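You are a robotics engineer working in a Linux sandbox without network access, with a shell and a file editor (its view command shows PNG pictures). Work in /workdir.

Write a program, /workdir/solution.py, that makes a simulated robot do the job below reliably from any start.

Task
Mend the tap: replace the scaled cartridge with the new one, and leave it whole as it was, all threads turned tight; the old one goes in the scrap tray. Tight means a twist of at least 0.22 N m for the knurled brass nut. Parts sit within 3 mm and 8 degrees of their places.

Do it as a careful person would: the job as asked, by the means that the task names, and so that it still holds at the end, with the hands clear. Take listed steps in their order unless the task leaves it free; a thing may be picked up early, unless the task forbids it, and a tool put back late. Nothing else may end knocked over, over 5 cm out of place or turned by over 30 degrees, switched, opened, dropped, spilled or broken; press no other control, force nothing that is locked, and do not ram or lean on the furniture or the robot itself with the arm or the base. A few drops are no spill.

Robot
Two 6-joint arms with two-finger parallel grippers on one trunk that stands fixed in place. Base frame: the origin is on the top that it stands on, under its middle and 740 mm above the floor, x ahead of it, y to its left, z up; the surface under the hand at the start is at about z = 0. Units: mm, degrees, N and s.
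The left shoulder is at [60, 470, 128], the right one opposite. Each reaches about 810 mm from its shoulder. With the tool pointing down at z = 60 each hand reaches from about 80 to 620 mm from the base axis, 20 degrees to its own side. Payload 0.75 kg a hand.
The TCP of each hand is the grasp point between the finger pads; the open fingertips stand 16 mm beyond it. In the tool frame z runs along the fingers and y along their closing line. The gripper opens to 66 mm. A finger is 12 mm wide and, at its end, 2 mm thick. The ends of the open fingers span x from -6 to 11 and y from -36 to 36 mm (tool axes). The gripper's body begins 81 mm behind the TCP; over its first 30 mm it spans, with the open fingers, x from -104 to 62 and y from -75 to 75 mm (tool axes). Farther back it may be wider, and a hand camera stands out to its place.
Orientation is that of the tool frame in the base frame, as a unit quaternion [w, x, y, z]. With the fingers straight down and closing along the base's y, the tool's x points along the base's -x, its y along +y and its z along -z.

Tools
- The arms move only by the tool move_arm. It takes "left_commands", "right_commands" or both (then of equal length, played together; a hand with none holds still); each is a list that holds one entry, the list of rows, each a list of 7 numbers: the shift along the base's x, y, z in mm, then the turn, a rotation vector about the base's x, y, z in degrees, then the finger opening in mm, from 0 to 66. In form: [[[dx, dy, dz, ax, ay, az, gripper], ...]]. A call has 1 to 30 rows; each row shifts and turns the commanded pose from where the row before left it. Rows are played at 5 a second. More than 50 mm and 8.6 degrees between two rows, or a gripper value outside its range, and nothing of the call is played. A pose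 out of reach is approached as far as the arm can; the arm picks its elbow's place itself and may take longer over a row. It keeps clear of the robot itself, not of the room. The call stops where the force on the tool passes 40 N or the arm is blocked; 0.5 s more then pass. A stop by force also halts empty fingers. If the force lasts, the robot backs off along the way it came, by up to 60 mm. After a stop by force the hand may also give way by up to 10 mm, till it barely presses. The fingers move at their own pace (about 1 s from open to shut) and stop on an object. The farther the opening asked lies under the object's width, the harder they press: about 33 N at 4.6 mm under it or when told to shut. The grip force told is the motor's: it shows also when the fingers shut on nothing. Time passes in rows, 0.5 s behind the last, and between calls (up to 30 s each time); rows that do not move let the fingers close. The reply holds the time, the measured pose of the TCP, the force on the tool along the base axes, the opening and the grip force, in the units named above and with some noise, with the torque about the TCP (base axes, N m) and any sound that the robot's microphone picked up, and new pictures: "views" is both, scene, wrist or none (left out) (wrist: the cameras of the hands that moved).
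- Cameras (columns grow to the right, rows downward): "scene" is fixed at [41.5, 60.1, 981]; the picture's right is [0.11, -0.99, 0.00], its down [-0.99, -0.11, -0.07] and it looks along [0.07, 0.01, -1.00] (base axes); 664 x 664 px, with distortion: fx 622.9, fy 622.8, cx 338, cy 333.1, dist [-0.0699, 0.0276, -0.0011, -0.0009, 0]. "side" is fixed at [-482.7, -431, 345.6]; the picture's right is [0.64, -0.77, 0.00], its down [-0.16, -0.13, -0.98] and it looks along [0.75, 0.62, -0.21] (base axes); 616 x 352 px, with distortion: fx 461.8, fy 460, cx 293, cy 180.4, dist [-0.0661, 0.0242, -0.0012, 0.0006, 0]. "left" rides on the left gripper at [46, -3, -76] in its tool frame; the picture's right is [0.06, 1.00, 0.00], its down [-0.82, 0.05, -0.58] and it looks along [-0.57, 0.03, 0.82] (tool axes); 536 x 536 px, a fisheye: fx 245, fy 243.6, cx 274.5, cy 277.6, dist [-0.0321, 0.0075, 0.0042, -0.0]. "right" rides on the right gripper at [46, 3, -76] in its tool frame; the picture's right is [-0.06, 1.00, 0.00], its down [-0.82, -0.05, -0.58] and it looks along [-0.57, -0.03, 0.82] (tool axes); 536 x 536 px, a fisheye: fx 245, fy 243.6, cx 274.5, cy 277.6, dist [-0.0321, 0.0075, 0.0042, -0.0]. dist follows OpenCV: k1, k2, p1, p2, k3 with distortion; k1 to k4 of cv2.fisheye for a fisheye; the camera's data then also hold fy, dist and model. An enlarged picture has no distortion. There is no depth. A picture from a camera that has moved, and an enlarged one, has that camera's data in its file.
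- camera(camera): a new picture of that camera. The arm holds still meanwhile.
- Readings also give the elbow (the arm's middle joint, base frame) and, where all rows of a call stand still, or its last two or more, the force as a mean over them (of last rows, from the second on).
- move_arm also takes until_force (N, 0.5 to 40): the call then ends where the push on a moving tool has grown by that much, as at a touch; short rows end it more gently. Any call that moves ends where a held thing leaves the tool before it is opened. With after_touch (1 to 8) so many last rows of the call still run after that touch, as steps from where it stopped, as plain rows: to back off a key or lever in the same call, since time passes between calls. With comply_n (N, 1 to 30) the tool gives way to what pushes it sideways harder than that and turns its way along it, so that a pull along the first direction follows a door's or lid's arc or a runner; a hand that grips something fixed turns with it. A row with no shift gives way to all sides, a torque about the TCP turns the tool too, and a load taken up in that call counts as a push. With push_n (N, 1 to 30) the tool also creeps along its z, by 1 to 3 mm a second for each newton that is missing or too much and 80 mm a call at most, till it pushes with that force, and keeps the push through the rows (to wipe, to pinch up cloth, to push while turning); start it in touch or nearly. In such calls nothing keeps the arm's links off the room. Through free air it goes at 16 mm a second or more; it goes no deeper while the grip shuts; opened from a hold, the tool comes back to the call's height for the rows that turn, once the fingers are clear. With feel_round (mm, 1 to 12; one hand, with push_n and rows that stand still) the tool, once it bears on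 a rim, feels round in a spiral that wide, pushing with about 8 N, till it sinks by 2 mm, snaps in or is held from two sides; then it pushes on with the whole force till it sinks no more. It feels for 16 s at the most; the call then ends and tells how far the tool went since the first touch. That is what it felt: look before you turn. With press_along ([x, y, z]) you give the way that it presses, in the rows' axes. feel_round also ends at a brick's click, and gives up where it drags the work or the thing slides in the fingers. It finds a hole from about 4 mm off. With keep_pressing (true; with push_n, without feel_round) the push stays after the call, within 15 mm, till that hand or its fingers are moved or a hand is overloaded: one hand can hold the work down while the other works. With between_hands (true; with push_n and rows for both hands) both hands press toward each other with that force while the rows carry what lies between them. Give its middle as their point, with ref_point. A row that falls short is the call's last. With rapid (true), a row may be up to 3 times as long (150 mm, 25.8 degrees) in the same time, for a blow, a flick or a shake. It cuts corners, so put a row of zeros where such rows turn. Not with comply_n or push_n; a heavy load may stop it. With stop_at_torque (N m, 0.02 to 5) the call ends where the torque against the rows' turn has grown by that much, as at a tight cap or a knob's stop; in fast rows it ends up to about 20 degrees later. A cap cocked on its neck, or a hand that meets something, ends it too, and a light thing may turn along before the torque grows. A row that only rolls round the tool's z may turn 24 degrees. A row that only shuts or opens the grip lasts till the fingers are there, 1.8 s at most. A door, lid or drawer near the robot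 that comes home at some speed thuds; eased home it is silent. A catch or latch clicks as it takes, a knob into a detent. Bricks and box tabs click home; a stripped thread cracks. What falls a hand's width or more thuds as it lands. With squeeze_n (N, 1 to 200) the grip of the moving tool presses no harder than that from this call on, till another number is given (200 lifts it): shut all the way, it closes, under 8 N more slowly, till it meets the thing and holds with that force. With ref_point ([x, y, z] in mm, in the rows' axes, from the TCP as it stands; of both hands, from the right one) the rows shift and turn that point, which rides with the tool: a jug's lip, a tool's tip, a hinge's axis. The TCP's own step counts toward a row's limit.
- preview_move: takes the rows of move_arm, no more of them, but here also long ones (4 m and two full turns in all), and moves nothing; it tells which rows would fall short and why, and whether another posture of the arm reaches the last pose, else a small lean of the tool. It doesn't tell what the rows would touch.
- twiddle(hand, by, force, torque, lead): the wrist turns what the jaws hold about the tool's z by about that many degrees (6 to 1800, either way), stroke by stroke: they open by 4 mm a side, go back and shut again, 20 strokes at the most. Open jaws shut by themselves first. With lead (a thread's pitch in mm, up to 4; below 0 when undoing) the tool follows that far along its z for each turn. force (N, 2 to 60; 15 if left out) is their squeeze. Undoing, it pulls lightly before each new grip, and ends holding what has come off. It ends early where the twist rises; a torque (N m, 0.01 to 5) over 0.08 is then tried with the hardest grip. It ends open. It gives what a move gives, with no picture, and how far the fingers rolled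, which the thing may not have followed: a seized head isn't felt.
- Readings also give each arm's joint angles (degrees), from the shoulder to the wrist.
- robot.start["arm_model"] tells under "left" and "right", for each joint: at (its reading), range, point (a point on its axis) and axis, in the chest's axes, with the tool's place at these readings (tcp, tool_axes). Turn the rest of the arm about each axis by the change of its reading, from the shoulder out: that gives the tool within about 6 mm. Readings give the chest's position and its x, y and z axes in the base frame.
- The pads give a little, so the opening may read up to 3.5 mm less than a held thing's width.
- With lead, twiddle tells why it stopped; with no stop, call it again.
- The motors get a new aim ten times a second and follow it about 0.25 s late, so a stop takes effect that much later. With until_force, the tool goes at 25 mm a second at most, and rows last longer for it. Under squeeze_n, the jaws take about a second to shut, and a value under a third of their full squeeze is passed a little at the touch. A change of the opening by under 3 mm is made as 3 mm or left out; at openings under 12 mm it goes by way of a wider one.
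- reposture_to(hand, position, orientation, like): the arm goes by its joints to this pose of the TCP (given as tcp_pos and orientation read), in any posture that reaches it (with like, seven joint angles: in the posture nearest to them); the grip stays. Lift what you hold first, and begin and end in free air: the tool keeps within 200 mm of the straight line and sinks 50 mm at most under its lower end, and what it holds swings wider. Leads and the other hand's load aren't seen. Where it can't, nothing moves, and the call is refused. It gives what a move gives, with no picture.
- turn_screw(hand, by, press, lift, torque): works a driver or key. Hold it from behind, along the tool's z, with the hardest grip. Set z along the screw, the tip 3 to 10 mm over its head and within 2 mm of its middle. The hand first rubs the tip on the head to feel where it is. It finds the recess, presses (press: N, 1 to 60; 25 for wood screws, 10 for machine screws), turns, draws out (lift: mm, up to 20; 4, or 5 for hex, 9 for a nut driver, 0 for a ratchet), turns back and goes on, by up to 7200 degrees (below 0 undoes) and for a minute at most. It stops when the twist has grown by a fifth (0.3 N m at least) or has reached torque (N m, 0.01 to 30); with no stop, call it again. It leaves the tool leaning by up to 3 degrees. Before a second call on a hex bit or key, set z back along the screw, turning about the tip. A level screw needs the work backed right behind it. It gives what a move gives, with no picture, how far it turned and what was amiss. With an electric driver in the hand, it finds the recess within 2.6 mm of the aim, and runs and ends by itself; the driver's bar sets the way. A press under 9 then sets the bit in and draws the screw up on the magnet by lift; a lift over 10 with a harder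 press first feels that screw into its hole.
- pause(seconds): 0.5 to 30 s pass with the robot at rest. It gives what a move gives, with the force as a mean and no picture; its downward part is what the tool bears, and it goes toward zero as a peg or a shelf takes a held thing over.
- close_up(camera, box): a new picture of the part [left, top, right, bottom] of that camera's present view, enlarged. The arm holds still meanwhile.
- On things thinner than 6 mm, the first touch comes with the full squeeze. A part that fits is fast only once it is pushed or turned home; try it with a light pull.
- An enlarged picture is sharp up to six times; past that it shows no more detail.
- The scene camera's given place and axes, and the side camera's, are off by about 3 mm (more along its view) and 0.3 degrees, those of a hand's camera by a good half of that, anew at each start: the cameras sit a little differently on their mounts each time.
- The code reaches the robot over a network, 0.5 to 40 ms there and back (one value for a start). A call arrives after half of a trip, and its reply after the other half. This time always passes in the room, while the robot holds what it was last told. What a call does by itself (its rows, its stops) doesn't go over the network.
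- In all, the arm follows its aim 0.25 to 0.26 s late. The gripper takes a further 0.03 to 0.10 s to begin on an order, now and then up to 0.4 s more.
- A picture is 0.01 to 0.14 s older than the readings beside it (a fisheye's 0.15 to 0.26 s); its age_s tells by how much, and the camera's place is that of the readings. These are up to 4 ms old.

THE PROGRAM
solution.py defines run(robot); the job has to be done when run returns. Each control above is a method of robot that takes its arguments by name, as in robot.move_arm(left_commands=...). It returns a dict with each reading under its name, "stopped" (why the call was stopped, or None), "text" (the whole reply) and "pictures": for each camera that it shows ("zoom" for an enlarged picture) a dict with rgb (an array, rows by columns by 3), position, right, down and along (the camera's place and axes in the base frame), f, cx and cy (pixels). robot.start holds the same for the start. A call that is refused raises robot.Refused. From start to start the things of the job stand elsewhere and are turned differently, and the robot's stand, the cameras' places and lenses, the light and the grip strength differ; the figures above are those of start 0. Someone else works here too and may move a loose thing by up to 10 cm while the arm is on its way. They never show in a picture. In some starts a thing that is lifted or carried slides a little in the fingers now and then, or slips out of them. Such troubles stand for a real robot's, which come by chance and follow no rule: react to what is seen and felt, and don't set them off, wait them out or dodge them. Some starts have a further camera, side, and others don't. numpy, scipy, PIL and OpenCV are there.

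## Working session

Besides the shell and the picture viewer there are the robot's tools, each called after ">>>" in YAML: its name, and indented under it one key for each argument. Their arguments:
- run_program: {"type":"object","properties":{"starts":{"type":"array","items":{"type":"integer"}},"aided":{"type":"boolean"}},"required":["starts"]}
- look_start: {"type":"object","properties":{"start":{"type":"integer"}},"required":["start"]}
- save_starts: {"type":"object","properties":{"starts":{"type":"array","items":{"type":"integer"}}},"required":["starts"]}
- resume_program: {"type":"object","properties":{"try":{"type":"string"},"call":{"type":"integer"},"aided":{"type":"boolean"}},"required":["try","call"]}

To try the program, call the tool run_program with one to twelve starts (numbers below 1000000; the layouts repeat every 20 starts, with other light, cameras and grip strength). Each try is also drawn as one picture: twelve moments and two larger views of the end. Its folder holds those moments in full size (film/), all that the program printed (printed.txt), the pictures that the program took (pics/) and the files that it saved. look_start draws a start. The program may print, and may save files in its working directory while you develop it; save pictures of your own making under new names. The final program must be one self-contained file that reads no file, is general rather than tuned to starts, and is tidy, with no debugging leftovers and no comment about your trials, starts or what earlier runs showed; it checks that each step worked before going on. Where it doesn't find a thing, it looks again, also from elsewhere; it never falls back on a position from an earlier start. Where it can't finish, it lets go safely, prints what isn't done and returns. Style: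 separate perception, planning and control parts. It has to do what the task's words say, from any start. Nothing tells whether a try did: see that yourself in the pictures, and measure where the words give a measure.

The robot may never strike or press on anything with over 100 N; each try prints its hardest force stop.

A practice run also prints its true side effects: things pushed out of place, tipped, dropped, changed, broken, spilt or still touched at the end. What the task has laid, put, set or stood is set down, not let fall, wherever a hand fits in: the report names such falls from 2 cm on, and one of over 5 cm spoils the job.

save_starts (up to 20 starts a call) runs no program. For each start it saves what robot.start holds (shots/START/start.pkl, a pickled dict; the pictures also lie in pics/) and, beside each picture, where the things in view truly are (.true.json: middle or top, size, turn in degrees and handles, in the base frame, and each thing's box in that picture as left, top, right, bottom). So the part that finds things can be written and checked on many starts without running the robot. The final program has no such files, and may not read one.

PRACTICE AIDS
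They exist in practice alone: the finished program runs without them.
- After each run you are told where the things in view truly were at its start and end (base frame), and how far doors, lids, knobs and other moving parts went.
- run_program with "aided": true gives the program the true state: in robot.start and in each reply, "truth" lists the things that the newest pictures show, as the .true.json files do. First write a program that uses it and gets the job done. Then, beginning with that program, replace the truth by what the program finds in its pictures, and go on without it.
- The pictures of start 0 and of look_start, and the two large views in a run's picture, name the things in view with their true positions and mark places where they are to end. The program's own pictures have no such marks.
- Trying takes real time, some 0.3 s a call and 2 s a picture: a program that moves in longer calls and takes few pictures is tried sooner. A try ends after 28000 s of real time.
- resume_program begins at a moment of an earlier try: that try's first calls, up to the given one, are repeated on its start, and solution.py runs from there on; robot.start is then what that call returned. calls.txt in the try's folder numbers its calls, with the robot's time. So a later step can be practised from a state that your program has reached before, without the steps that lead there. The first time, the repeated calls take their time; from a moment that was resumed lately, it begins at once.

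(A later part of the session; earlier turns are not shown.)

```bash
cd /workdir; cat src/g1_scout.py src/f2_crew.py
```

```text
# ======================================================================================
# The job: looking for things
# ======================================================================================

class Scout:
    """Takes the cameras to the things and keeps the bench's record of them up to date."""

    def __init__(self, robot, bench, crew):
        self.robot, self.bench, self.crew = robot, bench, crew
        self.tap_deviations = np.array([7, 7, 5])  # how well the tap's x, y and yaw are known

    # Rough places, by colour

    def look_at_scene(self):
        view = View(self.robot.camera(camera="scene")["pictures"]["scene"])
        first = self.bench.scene
        view.table_colour = first.table_colour if first else table_colour(view)
        return view

    def spot(self, view, thing, centre=(180, 0), reach=420):
        """Search a view for a thing that stands on the table: its place, or None."""
        bench = self.bench
        beneath = {thing, TRAY if thing is OLD_CARTRIDGE else None} | bench.fitted
        score, place = search(view, thing, np.array(centre), reach,
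                              allowed=lambda xy: bench.heights(xy, 5, beneath) == 0)
        return place if score > FOUND else None

    def visit(self, hand, goals):
        """Take a hand to each of these poses that it can get to, and pause there."""
        for goal in goals:
            with suppress(NoWay):
                self.crew.travel(hand, goal, least=goal[2, 3])
                yield

    def look_round(self):
        """Views of the bench through the hands' cameras, from one place after another."""
        for hand in sorted(self.crew.hands, key=lambda hand: hand is not self.crew.busy):
            for _ in self.visit(hand, self.bench.lookouts(hand.arm)):
                yield hand.look()

    def hunt(self, thing):
        """Look for a thing all over the bench: from above, then through the hands' cameras."""
        self.crew.use(None)
        for view in chain([self.look_at_scene()], self.look_round(), self.look_round()):
            place = self.spot(view, thing)
            if place is not None:
                self.bench.places[thing] = place
                return
        raise GiveUp(f"the {thing.name} is nowhere to be seen")

    def refresh(self):
        """See from above whether the tray or the new cartridge has been moved."""
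        view, places = self.look_at_scene(), self.bench.places
        for thing in (TRAY, NEW_CARTRIDGE):
            if thing in places and thing not in self.bench.fitted:
                place = self.spot(view, thing, places[thing][:2, 3], 130)
                if place is not None and distance(place, places[thing]) > 25:
                    places[thing] = place

    def survey(self):
        bench, crew = self.bench, self.crew
        for hand in crew.hands:
            hand.glide(crew.home(hand), pace=30)
            hand.table_colour = table_colour(hand.look())
        bench.scene = self.look_at_scene()
        for thing in (LEAFLET, TAP, TRAY, NEW_CARTRIDGE):
            region = ((480, 150), 330) if thing is LEAFLET else ()
            place = self.spot(bench.scene, thing, *region)
            if place is not None:
                bench.places[thing] = place
        if LEAFLET in bench.places:  # how much room there is behind it does not show
            back = carry(bench.places[LEAFLET], [(-210, 160, 0), (210, 160, 0)])[:, 0].max()
            bench.places[WALL] = upright(x=back, yaw=-90)
        if TAP not in bench.places:
            self.tap_deviations = np.array([25, 25, 10])
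        for thing in (TAP, TRAY, NEW_CARTRIDGE):
            if thing not in bench.places:
                self.hunt(thing)
        for part in (*COVERS, OLD_CARTRIDGE):
            bench.fit(part)
        self.calibrate(crew.nearest(bench.places[TAP]))

    # The errors of the arms

    def calibrate(self, hand):
        """Learn the errors of an arm's readings by looking at the tap from several places."""
        bench, arm = self.bench, hand.arm
        expected, looks = bench.places[TAP], 0
        yaws = [yaw for yaw in TAP.yaws
                if abs(wrap(yaw - yaw_of(expected))) < 20 + 4 * self.tap_deviations[2]]
        hand.width = OPEN
        for looks, _ in enumerate(self.visit(hand, bench.tap_lookouts(arm)), start=1):
            if arm.finger_mount is arm.given_mount:
                hand.measure_mount()
            guess = bench.places[TAP]
            if not arm.sightings:
                score, guess = search(hand.look(), TAP, guess[:2, 3], 80, yaws=yaws)
                if score < FOUND:
                    continue
            view = hand.look(guess[:3, 3] + [0, 0, 50])
            board = match(view, BOARD, guess, spread(4, 4, 10, 3, 3, 4), bench.on_tap()).pose
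            guesses = [guess, board] if arm.sightings else [board]
            self.sight_tap(hand, view, guesses, spread(3, 3, 3, 0.7, 0.7, 1), expected)
        if len(arm.sightings) <= looks / 2:
            arm.forget()
            bench.move_tap(expected)
            self.tap_deviations *= 2
            raise Mishap("the tap cannot be made out")
        self.tap_deviations = np.array([1, 1, 2])

    def make_ready(self, hand):
        if not hand.arm.sightings:
            self.calibrate(hand)

    def sight_tap(self, hand, view, guesses, covariance, expected):
        bench = self.bench
        hiders = bench.on_tap() + ([(hand.load.shape, hand.load_pose)] if hand.load else [])
        seen = best_match(view, tap_shape(bench.fitted), guesses, covariance, hiders)
        if seen.support > AGREED:
            hand.arm.calibrate(view, seen, expected, self.tap_deviations)
            bench.move_tap(hand.arm.tap)
            hand.place(view)

    # Exact poses, by edges

    def see_on_tap(self, hand, part):
        """Measure where a part sits on the tap, with the hand over it; tell whether it is there."""
        bench, hiders = self.bench, self.bench.hiders(part)
        view = hand.look(carry(bench.seat(part), [0, 0, part.height / 2]))
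        known = bench.places.get(part, bench.seat(part))
        seen = match(view, part.shape, known, spread(1.5, 1.5, 2, 0.3, 0.3, 2), hiders)
        if seen.support < AGREED:
            guesses = [known, *(bench.seat(part, rise) for rise in np.arange(0, part.entry + 4, 5))]
            seen = best_match(view, part.shape, guesses, spread(2, 2, 3, 3, 3, 5), hiders)
        if seen.support > AGREED:
            bench.fitted.add(part)
            bench.places[part] = seen.pose if tilt_of(seen.pose) > 7 else levelled(seen.pose)
        return seen.support > AGREED

    def see_on_table(self, hand, part):
        """Measure where a part stands, with the hand over its last known place."""
        known = self.bench.places[part]
        view = hand.look(carry(known, [0, 0, part.height / 2]))
        guess = search(view, part, known[:2, 3], 25, floor=known[2, 3])[1]
        if part is not LEVER:
            guess = upright(*guess[:3, 3], yaw_of(known))
        turns = (0, 30, -30) if part in CARTRIDGES else (0,)
        seen = best_match(view, part.shape, [guess @ upright(yaw=turn) for turn in turns],
                          spread(2, 2, 3, 0.5, 0.5, 7))
        if seen.support < AGREED - 0.05:
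            self.bench.lose(part, known)
            raise Mishap(f"the {part.name} does not stand where it was")
        self.bench.places[part] = levelled(seen.pose)
        return view

    def read_lug(self, hand):
        """Find how the new cartridge is turned, looking from several sides if need be."""
        bench, part = self.bench, NEW_CARTRIDGE
        for twist in (0, 110, -110, 50, -50):
            xy = bench.places[part][:2, 3]
            yaw = bench.best_yaw(hand.arm, xy, part.height + 34, {part}, twist=twist)
            self.crew.travel(hand, bench.hover(part, yaw), least=120)
            place = find_lug(self.see_on_table(hand, part), bench.places[part])
            if place is not None:
                bench.places[part] = place
                return
        raise Mishap("the lug of the new cartridge does not show")

    def see_load(self, hand):
        """Measure how the part lies in the fingers; the view, or None if it is not made out."""
        part, hiders = hand.load, self.bench.hiders(hand.load)
        view = hand.look(carry(hand.load_pose, [0, 0, part.height / 2]))
        # The part may shift along the pads and swing about the line between them.
        into_part = np.transpose([six(inverse(hand.held) @ from_six(step / 100) @ hand.held) * 100
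                                  for step in np.eye(6)])
        covariance = into_part @ spread(2.5, 1, 3, 1, 4, 2) @ into_part.T
        seen = match(view, part.shape, hand.load_pose, covariance, hiders)
        if seen.support < AGREED + 0.12:
            guesses = [hand.pose @ pose((x, 0, z), (0, swing, 0)) @ hand.held
                       for x, z, swing in product((0, -7, 7), (0, 6, 12), (0, -12, 12, -24, 24))]
            seen = best_match(view, part.shape, guesses, covariance, hiders)
        if seen.support < AGREED + (-0.08 if part is RING else 0.06):  # the ring has dull edges
            return None
        hand.held = inverse(hand.pose) @ seen.pose
        return view

    # Parts that have slipped, fallen over or been moved

    def leads(self, part):
        """Points where a lost part may lie, the likeliest first."""
        bench = self.bench
        last, crown = bench.lost[part], np.r_[bench.places[TAP][:2, 3], 100]

        def blots(view, before=None):
            return clues(view, part, last[:2, 3], before, allowed=lambda points: (
                (bench.heights(points[..., :2], 6, {TRAY}) == 0) * (1 - bench.on_leaflet(points))))

        self.crew.use(None)
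        bench.last_scene = self.look_at_scene()
        from_above = blots(bench.last_scene, bench.scene)
        yield from from_above[:1]
        if bench.at_tap(last, within=130) and last[2, 3] > 60:
            yield crown
        yield from [np.r_[last[:2, 3], 20], *from_above[1:2], crown, *from_above[2:4]]
        for view in self.look_round():
            yield from blots(view)[:2]

    def examine(self, part, point):
        """Look at a point from two sides: how much a pose there is like the part, and that pose."""
        bench, hand = self.bench, self.crew.nearest(pose(point))
        self.make_ready(hand)
        views = [hand.look(point) for _ in self.visit(hand, bench.peepholes(hand.arm, point))]
        if len(views) < 2:
            return 0.0, None
        score, placed = Likeness(views, part, point, bench.hiders(part)).find(on_tap=point[2] > 60)
        return score * bench.admits(part, placed), placed

    def locate(self, part):
        """The pose of a lost part, or None.

        Less proof is asked where the part was last, and the more leads have been followed.
        """
        best, followed, last = (0.0, None), [], self.bench.lost[part][:3, 3]
        for point in self.leads(part):
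            if all(np.linalg.norm(point - other) > 30 for other in followed):
                best = max(best, self.examine(part, point), key=SCORE)
                expected = point[2] < 60 and np.linalg.norm(point - last) < 60
                if best[0] > max(0.2 - 0.02 * len(followed) - 0.05 * expected, 0.145):
                    return best[1]
                followed.append(point)
        return None

    def sits_on_tap(self, part):
        """Take a hand over the tap and tell whether the part is on it."""
        bench, tap = self.bench, self.bench.places[TAP]
        hand = self.crew.nearest(tap)
        yaw = bench.best_yaw(hand.arm, tap[:2, 3], 190, bench.fitted)
        self.crew.travel(hand, upright(*tap[:2, 3], 190, yaw) @ DOWN, least=190)
        return self.see_on_tap(hand, part)

    def find_lost(self, part):
        """Look for a lost part. Note where it stands; if it does not stand, give its pose."""
        bench, crew = self.bench, self.crew
        if bench.at_tap(bench.lost[part], within=50) and self.sits_on_tap(part):
            return None
        placed = self.locate(part)
        if placed is None:
            if self.sits_on_tap(part):
                return None
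            raise GiveUp(f"the {part.name} is nowhere to be seen")
        middle = placed @ pose(part.middle)
        place = upright(*placed[:2, 3], TRAY_FLOOR * bench.in_tray(middle), yaw_of(placed))
        if part is OLD_CARTRIDGE and bench.in_tray(middle):
            bench.places[part] = upright(*middle[:2, 3], TRAY_FLOOR)
            return None
        if tilt_of(placed) < 20 and placed[2, 3] < 12:
            hand, bench.places[part] = crew.nearest(place), place
            yaw = bench.best_yaw(hand.arm, place[:2, 3], part.height + 34, {part})
            with suppress(Mishap):
                crew.travel(hand, bench.hover(part, yaw), least=120)
                self.see_on_table(hand, part)
                return None
        bench.lose(part, middle)
        return placed

    def see_lying(self, hand, part, placed):
        """Correct the position of a part that lies anyhow, as seen from where the hand is now."""
        middle = carry(placed, part.middle)
        seen = match(hand.look(middle), part.contour, placed, spread(3, 3, 3, 2, 2, 2),
                     self.bench.hiders(part))
        return pose((carry(seen.pose, part.middle) - middle) * (seen.support > FOUND))


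class Crew:
    """The two hands, of which only one is out over the bench at a time."""

    def __init__(self, robot, bench):
        self.bench = bench
        self.hands = [Hand(robot, side) for side in ("left", "right")]
        self.busy = None
        for hand in self.hands:
            bench.places[Thing(f"{hand.side} arm", ARM_FOOT)] = upright(*hand.arm.shoulder[:2])

    @property
    def engaged(self):
        """The hand that holds a part, or else the one that is out."""
        return next((hand for hand in self.hands if hand.load), self.busy)

    @staticmethod
    def home(hand):
        return upright(*hand.arm.shoulder[:2] + [210, 0], 320) @ DOWN

    def use(self, hand):
        """Send the other hand home, and take the tap to be where this one has seen it."""
        if self.busy not in (None, hand):
            self.travel(self.busy, self.home(self.busy), least=200)
        self.busy = hand
        if hand and hand.arm.sightings:
            self.bench.move_tap(hand.arm.tap)

    def travel(self, hand, goal, least=0.0):
        self.use(hand)
        if lean_of(hand.pose) > 12:
            start, *_, over, _ = self.bench.swing(hand.arm, hand.pose, hand.underside)
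            hand.glide(over, pace=10)
            hand.glide(start)
        hand.follow(self.bench.route(hand.arm, hand.pose, goal, hand.underside, least))

    def swing_in(self, hand, ways):
        """Bring a hand over the end of the first way that the robot can go; give that end."""
        for way in islice(ways, 0, 24, 2):
            with suppress(NoWay):
                self.travel(hand, way[0], least=125)
                if hand.can_follow(way[1:]):
                    hand.glide(way[-2])
                    return way[-1]
        return None

    def nearest(self, place):
        """The hand that has the most height to spare at a place; the left one if both have."""
        return max(self.hands, key=lambda hand: hand.arm.ceiling(place[:2, 3])
                   + 20 * (hand.side == "left"))

    def able(self, *places):
        """The hands that can work at all these places, the one that is out already first."""
        def reaches(hand, place):
            need = TAP_CEILING if self.bench.at_tap(place) else TABLE_CEILING
            ceiling = hand.arm.ceiling(place[:2, 3])
            return ceiling >= need or (hand is self.nearest(place) and ceiling >= need - 70)

        hands = [hand for hand in self.hands if all(reaches(hand, place) for place in places)]
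        return sorted(hands, key=lambda hand: hand is not self.busy)
```

```bash
cd /workdir; cat src/f1_hand.py src/e1_arm.py
```

```text
# ======================================================================================
# Control
# ======================================================================================

# How far each joint hangs beyond its command, and how far it trails it either way by friction.
SAG = np.array([0, 0.8, 0.55, 0, 0.1, 0])
DEAD_BAND = np.array([0.24, 0.58, 0.37, 0.08, 0.04, 0.24])
TOO_CLOSE = "the arm would meet the robot's body"


def pushing(force):
    """The options of a move during which the hand pushes straight down."""
    return {"push_n": force, "press_along": [0, 0, -1]}


class Hand:
    """Moves one hand and takes its pictures. Poses are true ones, as far as they are known."""

    def __init__(self, robot, side):
        self.robot, self.side = robot, side
        self.arm = Arm(robot.start, side)
        self.lens = View(robot.start["pictures"][side])
        self.table_colour = None
        self.slack = np.zeros(6)  # by how much the command leads each joint
        self.width = OPEN  # the opening that is asked for
        self.load, self.held = None, None  # the part in the fingers and its pose in the tool frame
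        self.snapped = False  # whether a part has been heard to snap home
        self.note(robot.start)

    def note(self, reply):
        tool = read_tool(reply, self.side)
        angles = np.array(reply[f"{self.side}_joint angles"])[self.arm.moving]
        self.joints = self.arm.solve(tool, angles)
        self.pose = self.arm.forward(self.joints + self.arm.offsets)
        self.opening = reply[f"{self.side}_opening"]
        self.torque = reply[f"{self.side}_wrist_torque"] @ tool[:3, 2]
        self.reply = reply
        self.snapped |= "snap" in str(reply.get("heard"))

    def command(self, joints):
        """The commanded pose at which the arm has these joint angles."""
        return self.arm.forward(joints + self.slack - SAG)

    @property
    def roll_axis(self):
        return self.command(self.joints)[:3, 2]

    @property
    def load_pose(self):
        return self.pose @ self.held

    @property
    def underside(self):
        points = gripper_underside(self.opening)
        return np.vstack([points, hull(self.load, self.held)]) if self.load else points

    # Pictures

    def look(self, point=None, half=125):
        """A picture from this hand: the whole view, or the part of it round a point enlarged."""
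        if point is None:
            picture = self.robot.camera(camera=self.side)["pictures"][self.side]
        else:
            middle = self.lens.pixels(carry(inverse(self.pose @ self.arm.mount), point))
            corner = np.clip(middle - half, 0, self.lens.size - 2 * half - 1).astype(int)
            frame_box = [*corner.tolist(), *(corner + 2 * half).tolist()]
            picture = self.robot.close_up(camera=self.side, box=frame_box)["pictures"]["zoom"]
        view = View(picture)
        view.joints = self.arm.solve(view.pose @ inverse(self.arm.given_mount), self.joints)
        view.table_colour = self.table_colour
        self.joints = view.joints
        self.place(view)
        for edges, within in finger_wedges(self.opening):
            edges, within = (carry(inverse(self.arm.mount), points) for points in (edges, within))
            normals = np.cross(edges[:, 0], edges[:, 1])
            view.blind.append(normals * np.sign(normals @ within)[:, None])
        return view

    def measure_mount(self):
        """Find where the camera sits on the hand from where it sees the open fingers."""
        view = self.look(self.pose[:3, 3])
        view.pose, view.blind = self.arm.given_mount, []
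        seen = match(view, FINGERS, np.eye(4), spread(2, 2, 3, 0.15, 0.15, 0.15))
        if seen.support > AGREED:
            self.arm.mount = self.arm.finger_mount = inverse(seen.pose) @ view.pose

    def place(self, view):
        """Give the hand and its latest view the poses that the present calibration tells."""
        self.pose = self.arm.forward(view.joints + self.arm.offsets)
        view.pose = self.pose @ self.arm.mount

    # Moves by position

    def orders(self, steps):
        """These steps of shift and turn in the form that the robot takes."""
        return {f"{self.side}_commands": [[[*map(float, step), self.width] for step in steps]]}

    def send(self, steps, **options):
        """Have one call play these steps; tell why it was stopped, if it was."""
        before = self.joints
        reply = self.robot.move_arm(**self.orders(steps), **options)
        self.note(reply)
        moved = self.joints - before
        self.slack = np.where(np.abs(moved) > 0.2, np.sign(moved) * DEAD_BAND, self.slack)
        return reply["stopped"] or (TOO_CLOSE if TOO_CLOSE in reply["text"] else None)

    def play(self, steps, **options):
        """Play any number of steps, of any length."""
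        rows = []
        for step in steps:
            pieces = int(max(np.linalg.norm(step[:3]) / 48, np.linalg.norm(step[3:]) / 8.4)) + 1
            rows += [step / pieces] * pieces
        for first in range(0, len(rows), 30):
            stop = self.send(rows[first:first + 30], **options)
            if stop:
                raise Mishap(f"the {self.side} arm stopped: {stop}")

    def can_follow(self, poses):
        """Ask the robot whether it can take the tool through these poses."""
        joints = [self.joints]
        for target in poses:
            joints.append(self.arm.solve(target, joints[-1] + self.arm.offsets) - self.arm.offsets)
        commands = [self.command(each) for each in joints]
        reply = self.robot.preview_move(**self.orders(map(step_between, commands, commands[1:])))
        return "every row is in reach" in reply["text"]

    def follow(self, poses):
        """Go through these poses, leading each joint by the play that it has to take up."""
        arm, joints = self.arm, self.joints
        commands = [self.command(joints)]
        for target in poses:
            ahead = arm.solve(target, joints + arm.offsets) - arm.offsets
            self.slack = np.clip(self.slack + 4 * (ahead - joints), -DEAD_BAND, DEAD_BAND)
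            commands.append(self.command(ahead))
            joints = ahead
        lead = joints + self.slack
        self.play([*map(step_between, commands, commands[1:]), STILL, STILL])
        self.slack = np.clip(lead - self.joints, -DEAD_BAND, DEAD_BAND)

    def glide(self, target, pace=15.0):
        """Go straight to a pose near by, at most `pace` mm to a row."""
        start = self.pose
        step = step_between(start, target)
        rows = int(max(np.linalg.norm(step[:3]) / pace, np.linalg.norm(step[3:]) / 7)) + 1
        self.follow([stepped(start, step * (row + 1) / rows) for row in range(rows)])

    def rise(self, height, pace=15.0):
        self.glide(upright(z=height) @ self.pose, pace)

    def settle(self, target, within=1.0, lever=0.0, within_height=2.0, sink=np.inf):
        """Correct the pose until the point `lever` beyond the TCP is this near to its aim.

        With `sink` the hand comes down by so much at a time. That leaves the joints bearing
        downward, so that the hand does not swerve when it goes on by feel.
        """
        tip = upright(z=lever)
        for attempt in range(12):
            miss = step_between(self.pose @ tip, target @ tip)
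            ease = 1 + 0.05 * attempt
            askew = np.linalg.norm(miss[3:]) > 0.7 * ease
            if (not askew and np.linalg.norm(miss[:2]) < within * ease
                    and abs(miss[2]) < within_height * ease):
                return
            miss[3:] *= askew
            miss[2] = max(miss[2], -sink)
            self.glide(stepped(self.pose @ tip, 0.92 * miss) @ inverse(tip))
        if np.abs(step_between(self.pose, target)).max() > 5:
            raise Mishap(f"the {self.side} hand does not get to its aim")

    def set_fingers(self, width):
        self.width = float(min(width, OPEN))
        self.play([STILL] * 2)

    # Moves by feel

    def press(self, force, rows=5):
        """Creep down, by 2 mm a second for each newton short of this force."""
        self.play([STILL] * rows, **pushing(force))

    def touch_down(self):
        """Lower the hand gently until it comes no farther."""
        for count in range(12):
            height = self.pose[2, 3]
            self.press(3, rows=8)
            if count and height - self.pose[2, 3] < 3:
                return
        raise Mishap("nothing is felt under the hand")

    def stir(self, drift, swing, radius=3.5):
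        """Push lightly while going round in a spiral, and swinging about the fingers' axis.

        The middle of the spiral moves by `drift`.
        """
        row = np.arange(30)
        reach = np.minimum(radius * row / 20, radius) * (row < 29)
        path = np.zeros((30, 6))
        path[:, 0], path[:, 1] = reach * np.cos(row * np.pi / 4), reach * np.sin(row * np.pi / 4)
        path[:, :2] += np.outer(np.minimum(row / 6, 1), drift)
        path[:, 3:] = np.outer(swing * row / 29 * np.sin(row * 2 * np.pi / 14.5), self.roll_axis)
        self.play(np.diff(path, axis=0), **pushing(2))

    def roll(self, angle, pace=22.0, **options):
        """Turn clockwise, as seen from the wrist, about the fingers' axis; tell how far it went."""
        before = self.joints[5]
        rows = int(abs(angle) / pace) + 1
        self.send([np.r_[0, 0, 0, self.roll_axis * angle / rows]] * rows, **options)
        return abs(self.joints[5] - before)


# ======================================================================================
# Planning: the arms
# ======================================================================================

def read_tool(reply, side):
    tool = pose(reply[f"{side}_tcp_pos"])
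    tool[:3, :3] = Rotation.from_quat(np.roll(reply[f"{side}_orientation"], -1)).as_matrix()
    return tool


class Arm:
    """The kinematics of one arm, and what has been learnt about the errors of its readings."""

    def __init__(self, start, side):
        model = start["arm_model"][side]
        chest = np.array(start["chest position"])
        self.moving = [i for i, (low, high) in enumerate(model["range"]) if high > low]
        self.rest, self.ranges, self.points, axes = (np.array(model[key], float)[self.moving]
                                                     for key in ("at", "range", "point", "axis"))
        self.points += chest
        self.axes = unit(axes)
        self.tool = frame(np.array(model["tcp"]) + chest, model["tool_axes"])
        self.shoulder, elbow, wrist = self.points[[1, 2, 4]]
        self.span = np.linalg.norm(elbow - self.shoulder) + np.linalg.norm(wrist - elbow)
        self.hand_length = np.linalg.norm(self.tool[:3, 3] - wrist)
        self.given_mount = inverse(read_tool(start, side)) @ View(start["pictures"][side]).pose
        self.forget()

    def forget(self):
        self.offsets = np.zeros(6)  # true joint angles less their readings
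        self.mount = self.finger_mount = self.given_mount  # the camera in the tool frame
        self.sightings = []  # joint readings, the tap in the camera's frame, and its weights
        self.tap = None  # the place of the tap that agrees best with them

    def forward(self, joints, with_jacobian=False):
        moved, axes, points = np.eye(4), [], []
        for axis, point, angle in zip(self.axes, self.points, joints - self.rest):
            axes.append(moved[:3, :3] @ axis)
            points.append(carry(moved, point))
            link = pose(turn=axis * angle)
            link[:3, 3] = point - link[:3, :3] @ point
            moved = moved @ link
        tool = moved @ self.tool
        if not with_jacobian:
            return tool
        return tool, np.c_[np.radians(np.cross(axes, tool[:3, 3] - np.array(points))), axes].T

    def solve(self, target, joints):
        """The joint angles nearest to `joints` that bring the tool to `target`."""
        joints = np.array(joints, float)
        for _ in range(25):
            tool, jacobian = self.forward(joints, with_jacobian=True)
            change = np.linalg.solve(jacobian.T @ jacobian + 1e-4 * np.eye(6),
                                     jacobian.T @ step_between(tool, target))
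            largest = np.abs(change).max()
            joints += change * 15 / max(largest, 15)
            if largest < 1e-3:
                break
        return joints

    def bearing(self, xy):
        away = np.asarray(xy, float)[..., :2] - self.shoulder[:2]
        return np.degrees(np.arctan2(away[..., 1], away[..., 0]))

    def twist(self, xy, yaw):
        """How far the wrist is rolled from the middle of its range at this place and yaw."""
        return wrap(yaw - self.bearing(xy))

    def ceiling(self, xy):
        """The greatest height that the downward tool reaches in comfort over these places."""
        radius = np.linalg.norm(np.asarray(xy, float)[..., :2] - self.shoulder[:2], axis=-1)
        rise = np.sqrt(np.maximum((self.span - 18) ** 2 - radius ** 2, 0))
        height = self.shoulder[2] + rise - self.hand_length
        return np.where((radius > 135) & (rise > 0), np.minimum(height, 340), -np.inf)

    def reaches(self, poses):
        """Whether the tool can go through these poses, of which the first is a downward one."""
        place, joints = poses[0][:3, 3], self.rest
        yaws = self.bearing(place) + np.linspace(0, self.twist(place, yaw_of(poses[0])), 3)
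        for target in [upright(*place, yaw) @ DOWN for yaw in yaws] + poses[1:]:
            joints = self.solve(target, joints)
            leeway = np.min((self.ranges - joints[:, None]) * [-1, 1])
            miss = np.abs(step_between(self.forward(joints), target)).max()
            stretch = np.linalg.norm(carry(target, [0, 0, -self.hand_length]) - self.shoulder)
            if miss > 1 or leeway < 8 or abs(joints[4]) < 15 or stretch > self.span - 8:
                return False
        return True

    def calibrate(self, view, seen, tap, deviations):
        """Add a sighting of the tap, and fit the joints' offsets and the camera's mount to all.

        `tap` is where the tap is thought to be, to within `deviations` of x, y and yaw.
        """
        joints = view.joints
        error = np.linalg.inv(seen.information + 1e-6 * np.eye(6)) + spread(*[0.3] * 3, *[0.1] * 3)
        weights = np.linalg.inv(np.linalg.cholesky(error))
        self.sightings.append((joints, inverse(seen.pose) @ view.pose, weights))
        scale = np.r_[[2.5] * 6, 0.5, 0.4, 0.5, 0.2, 0.2, 0.2, deviations]

        def unpack(values):
            offsets, mount, (x, y, yaw) = np.split(values * scale, [6, 12])
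            return offsets, self.finger_mount @ from_six(mount), tap @ upright(x, y, 0, yaw)

        def misses(values):
            offsets, mount, place = unpack(values)
            return np.concatenate([values] + [
                weight @ six(into_tap @ inverse(self.forward(read + offsets) @ mount) @ place)
                for read, into_tap, weight in self.sightings])

        self.offsets, self.mount, self.tap = unpack(least_squares(misses, np.zeros(15)).x)
```

```bash
cd /workdir; cat src/d3_fallen.py; cat src/d1_view.py
```

```text
def clues(view, part, near, before, allowed):
    """The middles of blots of a part's colour, the clearest and nearest first.

    `before` is an earlier view from the same place, which shows the blots that are not new.
    """
    grid = level_grid(near, 380, 4, 20)
    colours = part.patches[0].colours
    blots = view.sample(view.share(colours), grid)
    if before:
        old = before.sample(before.share(colours), grid)
        change = np.abs(view.sample(view.chroma, grid) - before.sample(before.chroma, grid))[..., 2]
        blots = np.maximum(blots - cv2.dilate(old, None), 0) + 0.3 * np.clip(change - 0.15, 0, 0.5)
    blots = blots * allowed(grid)
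    score = cv2.GaussianBlur(blots, (0, 0), 4) - cv2.GaussianBlur(blots, (0, 0), 12)
    peaks = (score > 0.03) & (score == cv2.dilate(score, np.ones((19, 19))))
    score /= 1 + np.square((grid[..., :2] - near) / 250).sum(axis=-1)
    return list(grid[peaks][np.argsort(-score[peaks])])


class Likeness:
    """Finds a part in any attitude near a point, by the edges and colours of several views."""

    def __init__(self, views, part, point, hiders):
        self.views, self.part, self.point, self.hiders = views, part, point, hiders
        self.colours = [view.share(part.colours) for view in views]
        self.scales = [view.focal[0] / np.linalg.norm(point - view.pose[:3, 3]) for view in views]
        self.edges = None

    def tolerate(self, miss):
        ground = "table" if self.part is RING else "table red"  # the tray is red, as the ring is
        self.edges = [view.edge_maps(miss * scale, ground)
                      for view, scale in zip(self.views, self.scales)]

    def judge(self, placed, shifts):
        """The best of these shifts of a pose: its score, that per outline point, and the pose."""
        part, scores, count = self.part, np.zeros(len(shifts)), 150.0
        hiders = [(shape, inverse(where) @ placed) for shape, where in self.hiders]
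        for view, edges, colours, scale in zip(self.views, self.edges, self.colours, self.scales):
            to_camera = inverse(view.pose) @ placed
            points, tangents, *_ = part.contour.outline(inverse(to_camera)[:3, 3], hiders)
            shown = view.shows(carry(to_camera, points))
            outline, ahead, body, middle = (view.pixels(carry(to_camera, each)) for each in (
                points[shown], (points + tangents)[shown], part.body[:60], part.middle))
            moves = view.pixels(carry(to_camera, part.middle + shifts @ placed[:3, :3])) - middle
            along = (ahead - outline) @ [1j, -1]
            facing = np.round(np.angle(along, deg=True) / 15).astype(int) % 12
            near = edges[(facing, *indices(view, outline + moves[:, None]))]
            colour = colours[indices(view, body + moves[:, None])].mean(axis=1, keepdims=True)
            gains = near * np.minimum(0.4 + 1.5 * colour, 1) + 0.2 * colour - 0.35
            scores += gains @ np.abs(along) / scale
            count += np.abs(along).sum() / scale
        best = scores.argmax()
        return scores[best], scores[best] / count, pose(shifts[best]) @ placed

    def turned(self, placed, turn):
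        """A pose of the part, turned about its middle."""
        return placed @ pose(self.part.middle, turn) @ pose(-self.part.middle)

    def polish(self, placed, size):
        """The best pose within about `size` mm and degrees of this one."""
        shifts = cube(size / 2, size / 4, np.array([-1, 0, 1]) * size / 3)
        best = self.judge(placed, shifts)
        for turn in np.random.default_rng(size).normal(0, 0.6 * size, (16, 3)):
            trial = self.judge(self.turned(best[2], turn), shifts)
            best = trial if trial[0] > best[0] else best
        return best

    def find(self, on_tap):
        """The likeliest pose of the part on the tap or on the table: its score and the pose."""
        part, found = self.part, []
        shifts = cube(30, 3, np.arange(0, 55, 9) if on_tap else (0, 8))
        self.tolerate(2.5)
        for tilt, yaws in attitudes(part):
            placed = pose(turn=(0, tilt, 0)) @ pose(-part.middle)
            z = part.seat + part.middle[2] if on_tap else -carry(placed, part.body)[:, 2].min()
            if abs(tilt) < 65 or not on_tap:
                trials = [self.judge(upright(*self.point[:2], z, yaw) @ placed, shifts)
                          for yaw in yaws]
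                found += sorted(trials, key=SCORE, reverse=True)[:2]
        for keep, size, miss in ((16, 8, 2), (8, 5, 1.5), (4, 3, 1.2)):
            self.tolerate(miss)
            found.sort(key=SCORE, reverse=True)
            found = [self.polish(each[2], size) for each in found[:keep]]
        best = max(found, key=SCORE)
        return best[1], self.either_end(best) if part is NUT else best[2]

    def either_end(self, best):
        """The pose found, or that with the part's two ends exchanged, whichever fits closer."""
        def closeness(option):
            return option[1] + max(match(view, self.part.contour, option[2], spread(*[2] * 6),
                                         self.hiders).support for view in self.views)

        return max(best, self.polish(self.turned(best[2], (180, 0, 0)), 3), key=closeness)[2]


def indices(view, pixels):
    """The rows and the columns of the picture that are nearest to these places in it."""
    return tuple(np.moveaxis(np.clip(np.round(pixels), 0, view.size - 1).astype(int), -1, 0)[::-1])


def cube(reach, step, heights):
    return np.vstack([level_grid((0, 0), reach, step, z).reshape(-1, 3) for z in heights])


def attitudes(part):
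    """Tilts about the y axis, each with yaws, that cover the ways in which a part may rest."""
    if part is LEVER:
        return [(tilt, range(0, 360, 10)) for tilt in range(-150, 181, 30)]
    return [(tilt, np.linspace(0, 360, max(int(24 * np.sin(np.radians(tilt))), 1), endpoint=False))
            for tilt in range(0, 91 if part is RING else 181, 15)]


# ======================================================================================
# Perception
# ======================================================================================

# Colours as log(red / green) and log(blue / green), counted from those of the table top.
PALETTE = {"table": (0, 0), "grey": (0.2, 0.13), "beige": (0.36, -0.02), "wood": (0.48, -0.2),
           "brass": (0.42, -0.6), "red": (1.05, 0.09), "blue": (-0.3, 0.6)}
FOUND, AGREED = 0.45, 0.53  # the least score of a search and the least support of a match


class View:
    """A picture, and how points project into it."""

    def __init__(self, picture):
        self.rgb = picture["rgb"]
        self.pose = frame(picture["position"], [picture[k] for k in ("right", "down", "along")])
        self.focal = np.array([picture["f"], picture.get("fy", picture["f"])])
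        self.centre = np.array([picture["cx"], picture["cy"]])
        self.lens, self.dist = picture.get("model"), picture.get("dist")
        self.size = np.array(self.rgb.shape[1::-1])
        self.table_colour = None
        self.blind = []  # wedges behind fingers, as inward normals of planes through the camera

    def pixels(self, local):
        """Where points that are given in the camera's frame show."""
        x, y, z = np.moveaxis(np.asarray(local, float), -1, 0)
        k = self.dist
        if self.lens == "fisheye":
            radius = np.hypot(x, y) + 1e-9
            angle = np.arctan2(radius, z)
            gain = angle * np.polyval([*k[::-1], 1], angle ** 2) / radius
            x, y = x * gain, y * gain
        else:
            x, y = x / np.maximum(z, 1e-3), y / np.maximum(z, 1e-3)
            if self.lens:
                r2 = np.minimum(x * x + y * y, 2)
                gain = np.polyval([k[4], k[1], k[0], 1], r2)
                x, y = (x * gain + 2 * k[2] * x * y + k[3] * (r2 + 2 * x * x),
                        y * gain + 2 * k[3] * x * y + k[2] * (r2 + 2 * y * y))
        return np.stack([x, y], axis=-1) * self.focal + self.centre

    def shows(self, local):
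        pixels = self.pixels(local)
        shown = (local[..., 2] > 10) & np.all((pixels > 3) & (pixels < self.size - 4), axis=-1)
        if self.lens == "fisheye":
            shown &= np.linalg.norm(pixels - self.centre, axis=-1) < self.size[0] / 2 - 8
        for normals in self.blind:
            shown &= np.any(local @ normals.T < 0, axis=-1)
        return shown

    def sample(self, image, points):
        """The values of an image where a grid of points shows; 0 where they do not."""
        local = carry(inverse(self.pose), points)
        pixels = np.where(self.shows(local)[..., None], self.pixels(local), -9)
        return cv2.remap(image, pixels.astype(np.float32), None, cv2.INTER_LINEAR)

    @cached_property
    def smooth(self):
        return cv2.GaussianBlur(self.rgb.astype(np.float32), (0, 0), 0.7)

    @cached_property
    def chroma(self):
        """Each pixel's colour as in the palette, and the logarithm of its brightness."""
        red, green, blue = cv2.split(np.log(cv2.GaussianBlur(self.smooth, (0, 0), 0.8) + 6))
        return np.dstack([red - green, blue - green, green])

    @cached_property
    def shares(self):
        """For each colour of the palette, and for white, how much each pixel is of that colour."""
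        chroma = self.chroma - self.table_colour
        miss = np.stack([np.square(chroma[..., :2] - colour).sum(axis=-1)
                         for colour in PALETTE.values()])
        weight = np.exp((miss.min(axis=0) - miss) / 0.012)
        shares = dict(zip(PALETTE, weight / weight.sum(axis=0)))
        shares["white"] = shares["grey"] * np.clip((chroma[..., 2] + 0.7) / 0.3, 0, 1)
        return shares

    def edge_maps(self, width, ground):
        """For twelve directions: how near each pixel is to such an edge.

        An edge against the colours of the ground counts twice.
        """
        light = np.log(cv2.GaussianBlur(self.smooth, (0, 0), 0.8) + 12)
        bare = cv2.GaussianBlur(self.share(ground), (0, 0), 1)
        return nearness_of_edges(500 * light, width) + nearness_of_edges(100 * bare, width)

    def share(self, colours):
        return sum(self.shares[name] for name in colours.split()).astype(np.float32)


def nearness_of_edges(image, width):
    """For twelve directions: how much nearer each pixel is to such an edge than is usual there."""
    dx, dy = (np.atleast_3d(cv2.Sobel(image, cv2.CV_32F, *order)) for order in ((1, 0), (0, 1)))
    edges = cv2.Canny(dx.astype(np.int16), dy.astype(np.int16), 48, 96, L2gradient=True) > 0
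    facing = np.angle(np.square(dx + 1j * dy).sum(axis=-1), deg=True) / 2
    maps = []
    for angle in range(0, 180, 15):
        others = np.uint8(~edges | (np.abs(wrap(facing - angle, 180)) > 15))
        away = np.minimum(cv2.distanceTransform(others, cv2.DIST_L2, 3), 99)
        near = np.exp(-0.5 * np.square(away / width))
        maps.append(near - 0.8 * cv2.GaussianBlur(near, (0, 0), 4 * width))
    return np.stack(maps)


def level_grid(centre, reach, step, z):
    """A square grid of points; its rows run along x and its columns along y."""
    span = step * np.arange(-int(reach / step), int(reach / step) + 1)
    x, y = np.meshgrid(centre[0] + span, centre[1] + span, indexing="ij")
    return np.stack([x, y, np.full_like(x, z, dtype=float)], axis=-1)


def table_colour(view):
    """The commonest colour where the view shows the table before the robot."""
    colours = view.sample(view.chroma, level_grid((100, 0), 330, 5, 0)).reshape(-1, 3)
    colours = colours[colours[:, 0] < -0.05]
    if not len(colours):
        raise GiveUp("a camera does not show the table")
    colour = np.median(colours, axis=0)
    for radius in (0.2, 0.1, 0.06):
        miss = np.linalg.norm((colours - colour)[:, :2], axis=1)
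        colour = np.median(colours[miss <= max(radius, miss.min())], axis=0)
    return colour


def search(view, thing, centre, reach, floor=0.0, allowed=None, yaws=()):
    """Where, within `reach` of `centre`, the colours fit the thing best: a score and a pose.

    A little of the thing may be out of sight without loss of score.
    """
    step = thing.extent / 30
    inner = level_grid((0, 0), thing.extent, step, 0)[..., :2]
    grids = [level_grid(centre, reach + thing.extent, step, floor + p.z) for p in thing.patches]
    whole = np.ones(view.rgb.shape[:2], np.float32)
    planes = [view.sample(np.dstack([view.share(patch.colours), whole]), grid)
              for patch, grid in zip(thing.patches, grids)]
    places = grids[0][..., :2]
    possible = np.linalg.norm(places - centre[:2], axis=-1) <= reach
    if allowed:
        possible &= allowed(places)
    best = (-np.inf, None)
    for yaw in yaws or thing.yaws:
        x, y = np.moveaxis(inner @ upright(yaw=yaw)[:2, :2], -1, 0)
        score = np.where(possible, 0.0, -np.inf)
        for patch, plane in zip(thing.patches, planes):
            mask = patch.region(x, y).astype(np.float32)
            coloured, shown = cv2.split(cv2.filter2D(plane, -1, mask / mask.sum()))
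            score += patch.weight * coloured / np.maximum(shown, 0.6)
        peak = np.unravel_index(score.argmax(), score.shape)
        if score[peak] > best[0]:
            best = (score[peak], upright(*places[peak], floor, yaw))
    return best


@dataclass
class Match:
    """A shape fitted to a view: its pose, how sharply that is known, and how well edges agree."""
    pose: np.ndarray
    information: np.ndarray
    support: float


def edges_across(view, pixels, normals, cues, reach):
    """The four clearest edges across each outline point: their offsets and their strengths."""
    limit = int(reach.max()) + 4
    offsets = np.arange(-limit, limit + 0.1, 0.5)
    across = pixels[:, None] + offsets[:, None] * normals[:, None]
    sideways = normals[:, None, ::-1] * [-1, 1]
    profile = np.mean([cv2.remap(view.smooth, (across + k * sideways).astype(np.float32), None,
                                 cv2.INTER_LINEAR, borderMode=cv2.BORDER_REPLICATE)
                       for k in (-1.5, 0, 1.5)], axis=0)
    light = profile.mean(axis=-1) + 12
    fall = (profile[:, :-4] - profile[:, 4:]) / cv2.blur(light, (13, 1))[:, 2:-2, None]
    dimming = fall.mean(axis=-1)
    contrast = np.sqrt(dimming ** 2 + 6 * np.square(fall - dimming[..., None]).sum(axis=-1))
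    tint = (profile / light[..., None] * TINTS[cues][:, None]).sum(axis=-1)
    response = np.select([cues[:, None] == ANY, cues[:, None] == DARK], [contrast, -dimming],
                         tint[:, :-4] - tint[:, 4:]).clip(0)
    before, here, after = response[:, :-2], response[:, 1:-1], response[:, 2:]
    offsets = offsets[3:-3]
    height = here * ((here > before) & (here >= after) & (np.abs(offsets) <= reach[:, None]))
    exact = offsets + 0.25 * np.clip((before - after) / (before - 2 * here + after - 1e-9), -1, 1)
    clearest = np.argsort(-height, axis=1)[:, :4]
    exact, height = (np.take_along_axis(values, clearest, axis=1) for values in (exact, height))
    return exact, height ** 2 / (height ** 2 + 0.07 ** 2)


def measure_outline(view, shape, placed, covariance, hiders, least_reach):
    """How the outline's points move with the pose, and the edges found across each of them."""
    to_camera = inverse(view.pose) @ placed
    hiders = [(other, inverse(where) @ placed) for other, where in hiders]
    traced = shape.outline(inverse(to_camera)[:3, 3], hiders)
    shown = view.shows(carry(to_camera, traced[0]))
    if shown.sum() < 15:
        return None
    points, tangents, outward, cues = (column[shown] for column in traced)
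    pixels = view.pixels(carry(to_camera, points))

    def image_of(direction):
        return (view.pixels(carry(to_camera, points + 0.01 * direction)) - pixels) / 0.01

    normals = unit(image_of(tangents)[:, ::-1] * [-1, 1])
    normals[(image_of(outward) * normals).sum(axis=1) < 0] *= -1
    by_shift = np.stack([(image_of(axis) * normals).sum(axis=1) for axis in np.eye(3)], axis=1)
    jacobian = np.c_[by_shift, np.radians(np.cross(points, by_shift))]
    reach = np.clip(2.5 * np.sqrt((jacobian @ covariance * jacobian).sum(axis=1)), least_reach, 30)
    return jacobian, *edges_across(view, pixels, normals, cues, reach)


def agree(jacobian, offsets, strengths, so_far, prior, changes, widths):
    """Draw each trial change of pose to the edges near it; give the best, with its quality."""
    def likelihood(width):
        miss = offsets - (changes @ jacobian.T)[..., None]
        return strengths * np.exp(-0.5 * np.square(miss / width))

    for width in widths:
        near = likelihood(width)
        weight = near / (near.sum(axis=-1, keepdims=True) + 0.15) / max(width, 1) ** 2
        information = (jacobian.T * weight.sum(axis=-1)[:, None]) @ jacobian
        pull = (weight * offsets).sum(axis=-1) @ jacobian - prior @ so_far
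        changes = np.linalg.solve(information + prior, pull[..., None])[..., 0]
    support = likelihood(widths[-1]).max(axis=-1)
    total = changes + so_far
    best = np.argmax(support.sum(axis=1) - (total @ prior * total).sum(axis=1))
    return changes[best], information[best], support[best].mean()


def match(view, shape, guess, covariance, hiders=()):
    """Fit a shape to the edges in a view, from a guess of its pose that is this uncertain."""
    prior, placed = np.linalg.inv(covariance), guess
    random = np.random.default_rng(0)
    for trials, least_reach, widths in ((60, 4, (6, 5, 4, 3, 3, 2, 2, 1.5, 1.5, 1, 1)),
                                        (10, 4, (2, 2, 1.5, 1, 1, 0.8, 0.8)),
                                        (0, 2.5, (1, 1, 0.8, 0.8, 0.8))):
        measured = measure_outline(view, shape, placed, covariance, hiders, least_reach)
        if measured is None:
            return Match(guess, np.zeros((6, 6)), 0.0)
        changes = np.vstack([np.zeros(6), random.multivariate_normal(STILL, covariance, trials)])
        change, information, support = agree(*measured, six(inverse(guess) @ placed), prior,
                                             changes, widths)
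        placed = placed @ from_six(change)
        covariance = np.linalg.inv(information / 25 + prior)
    return Match(placed, information, support)
```

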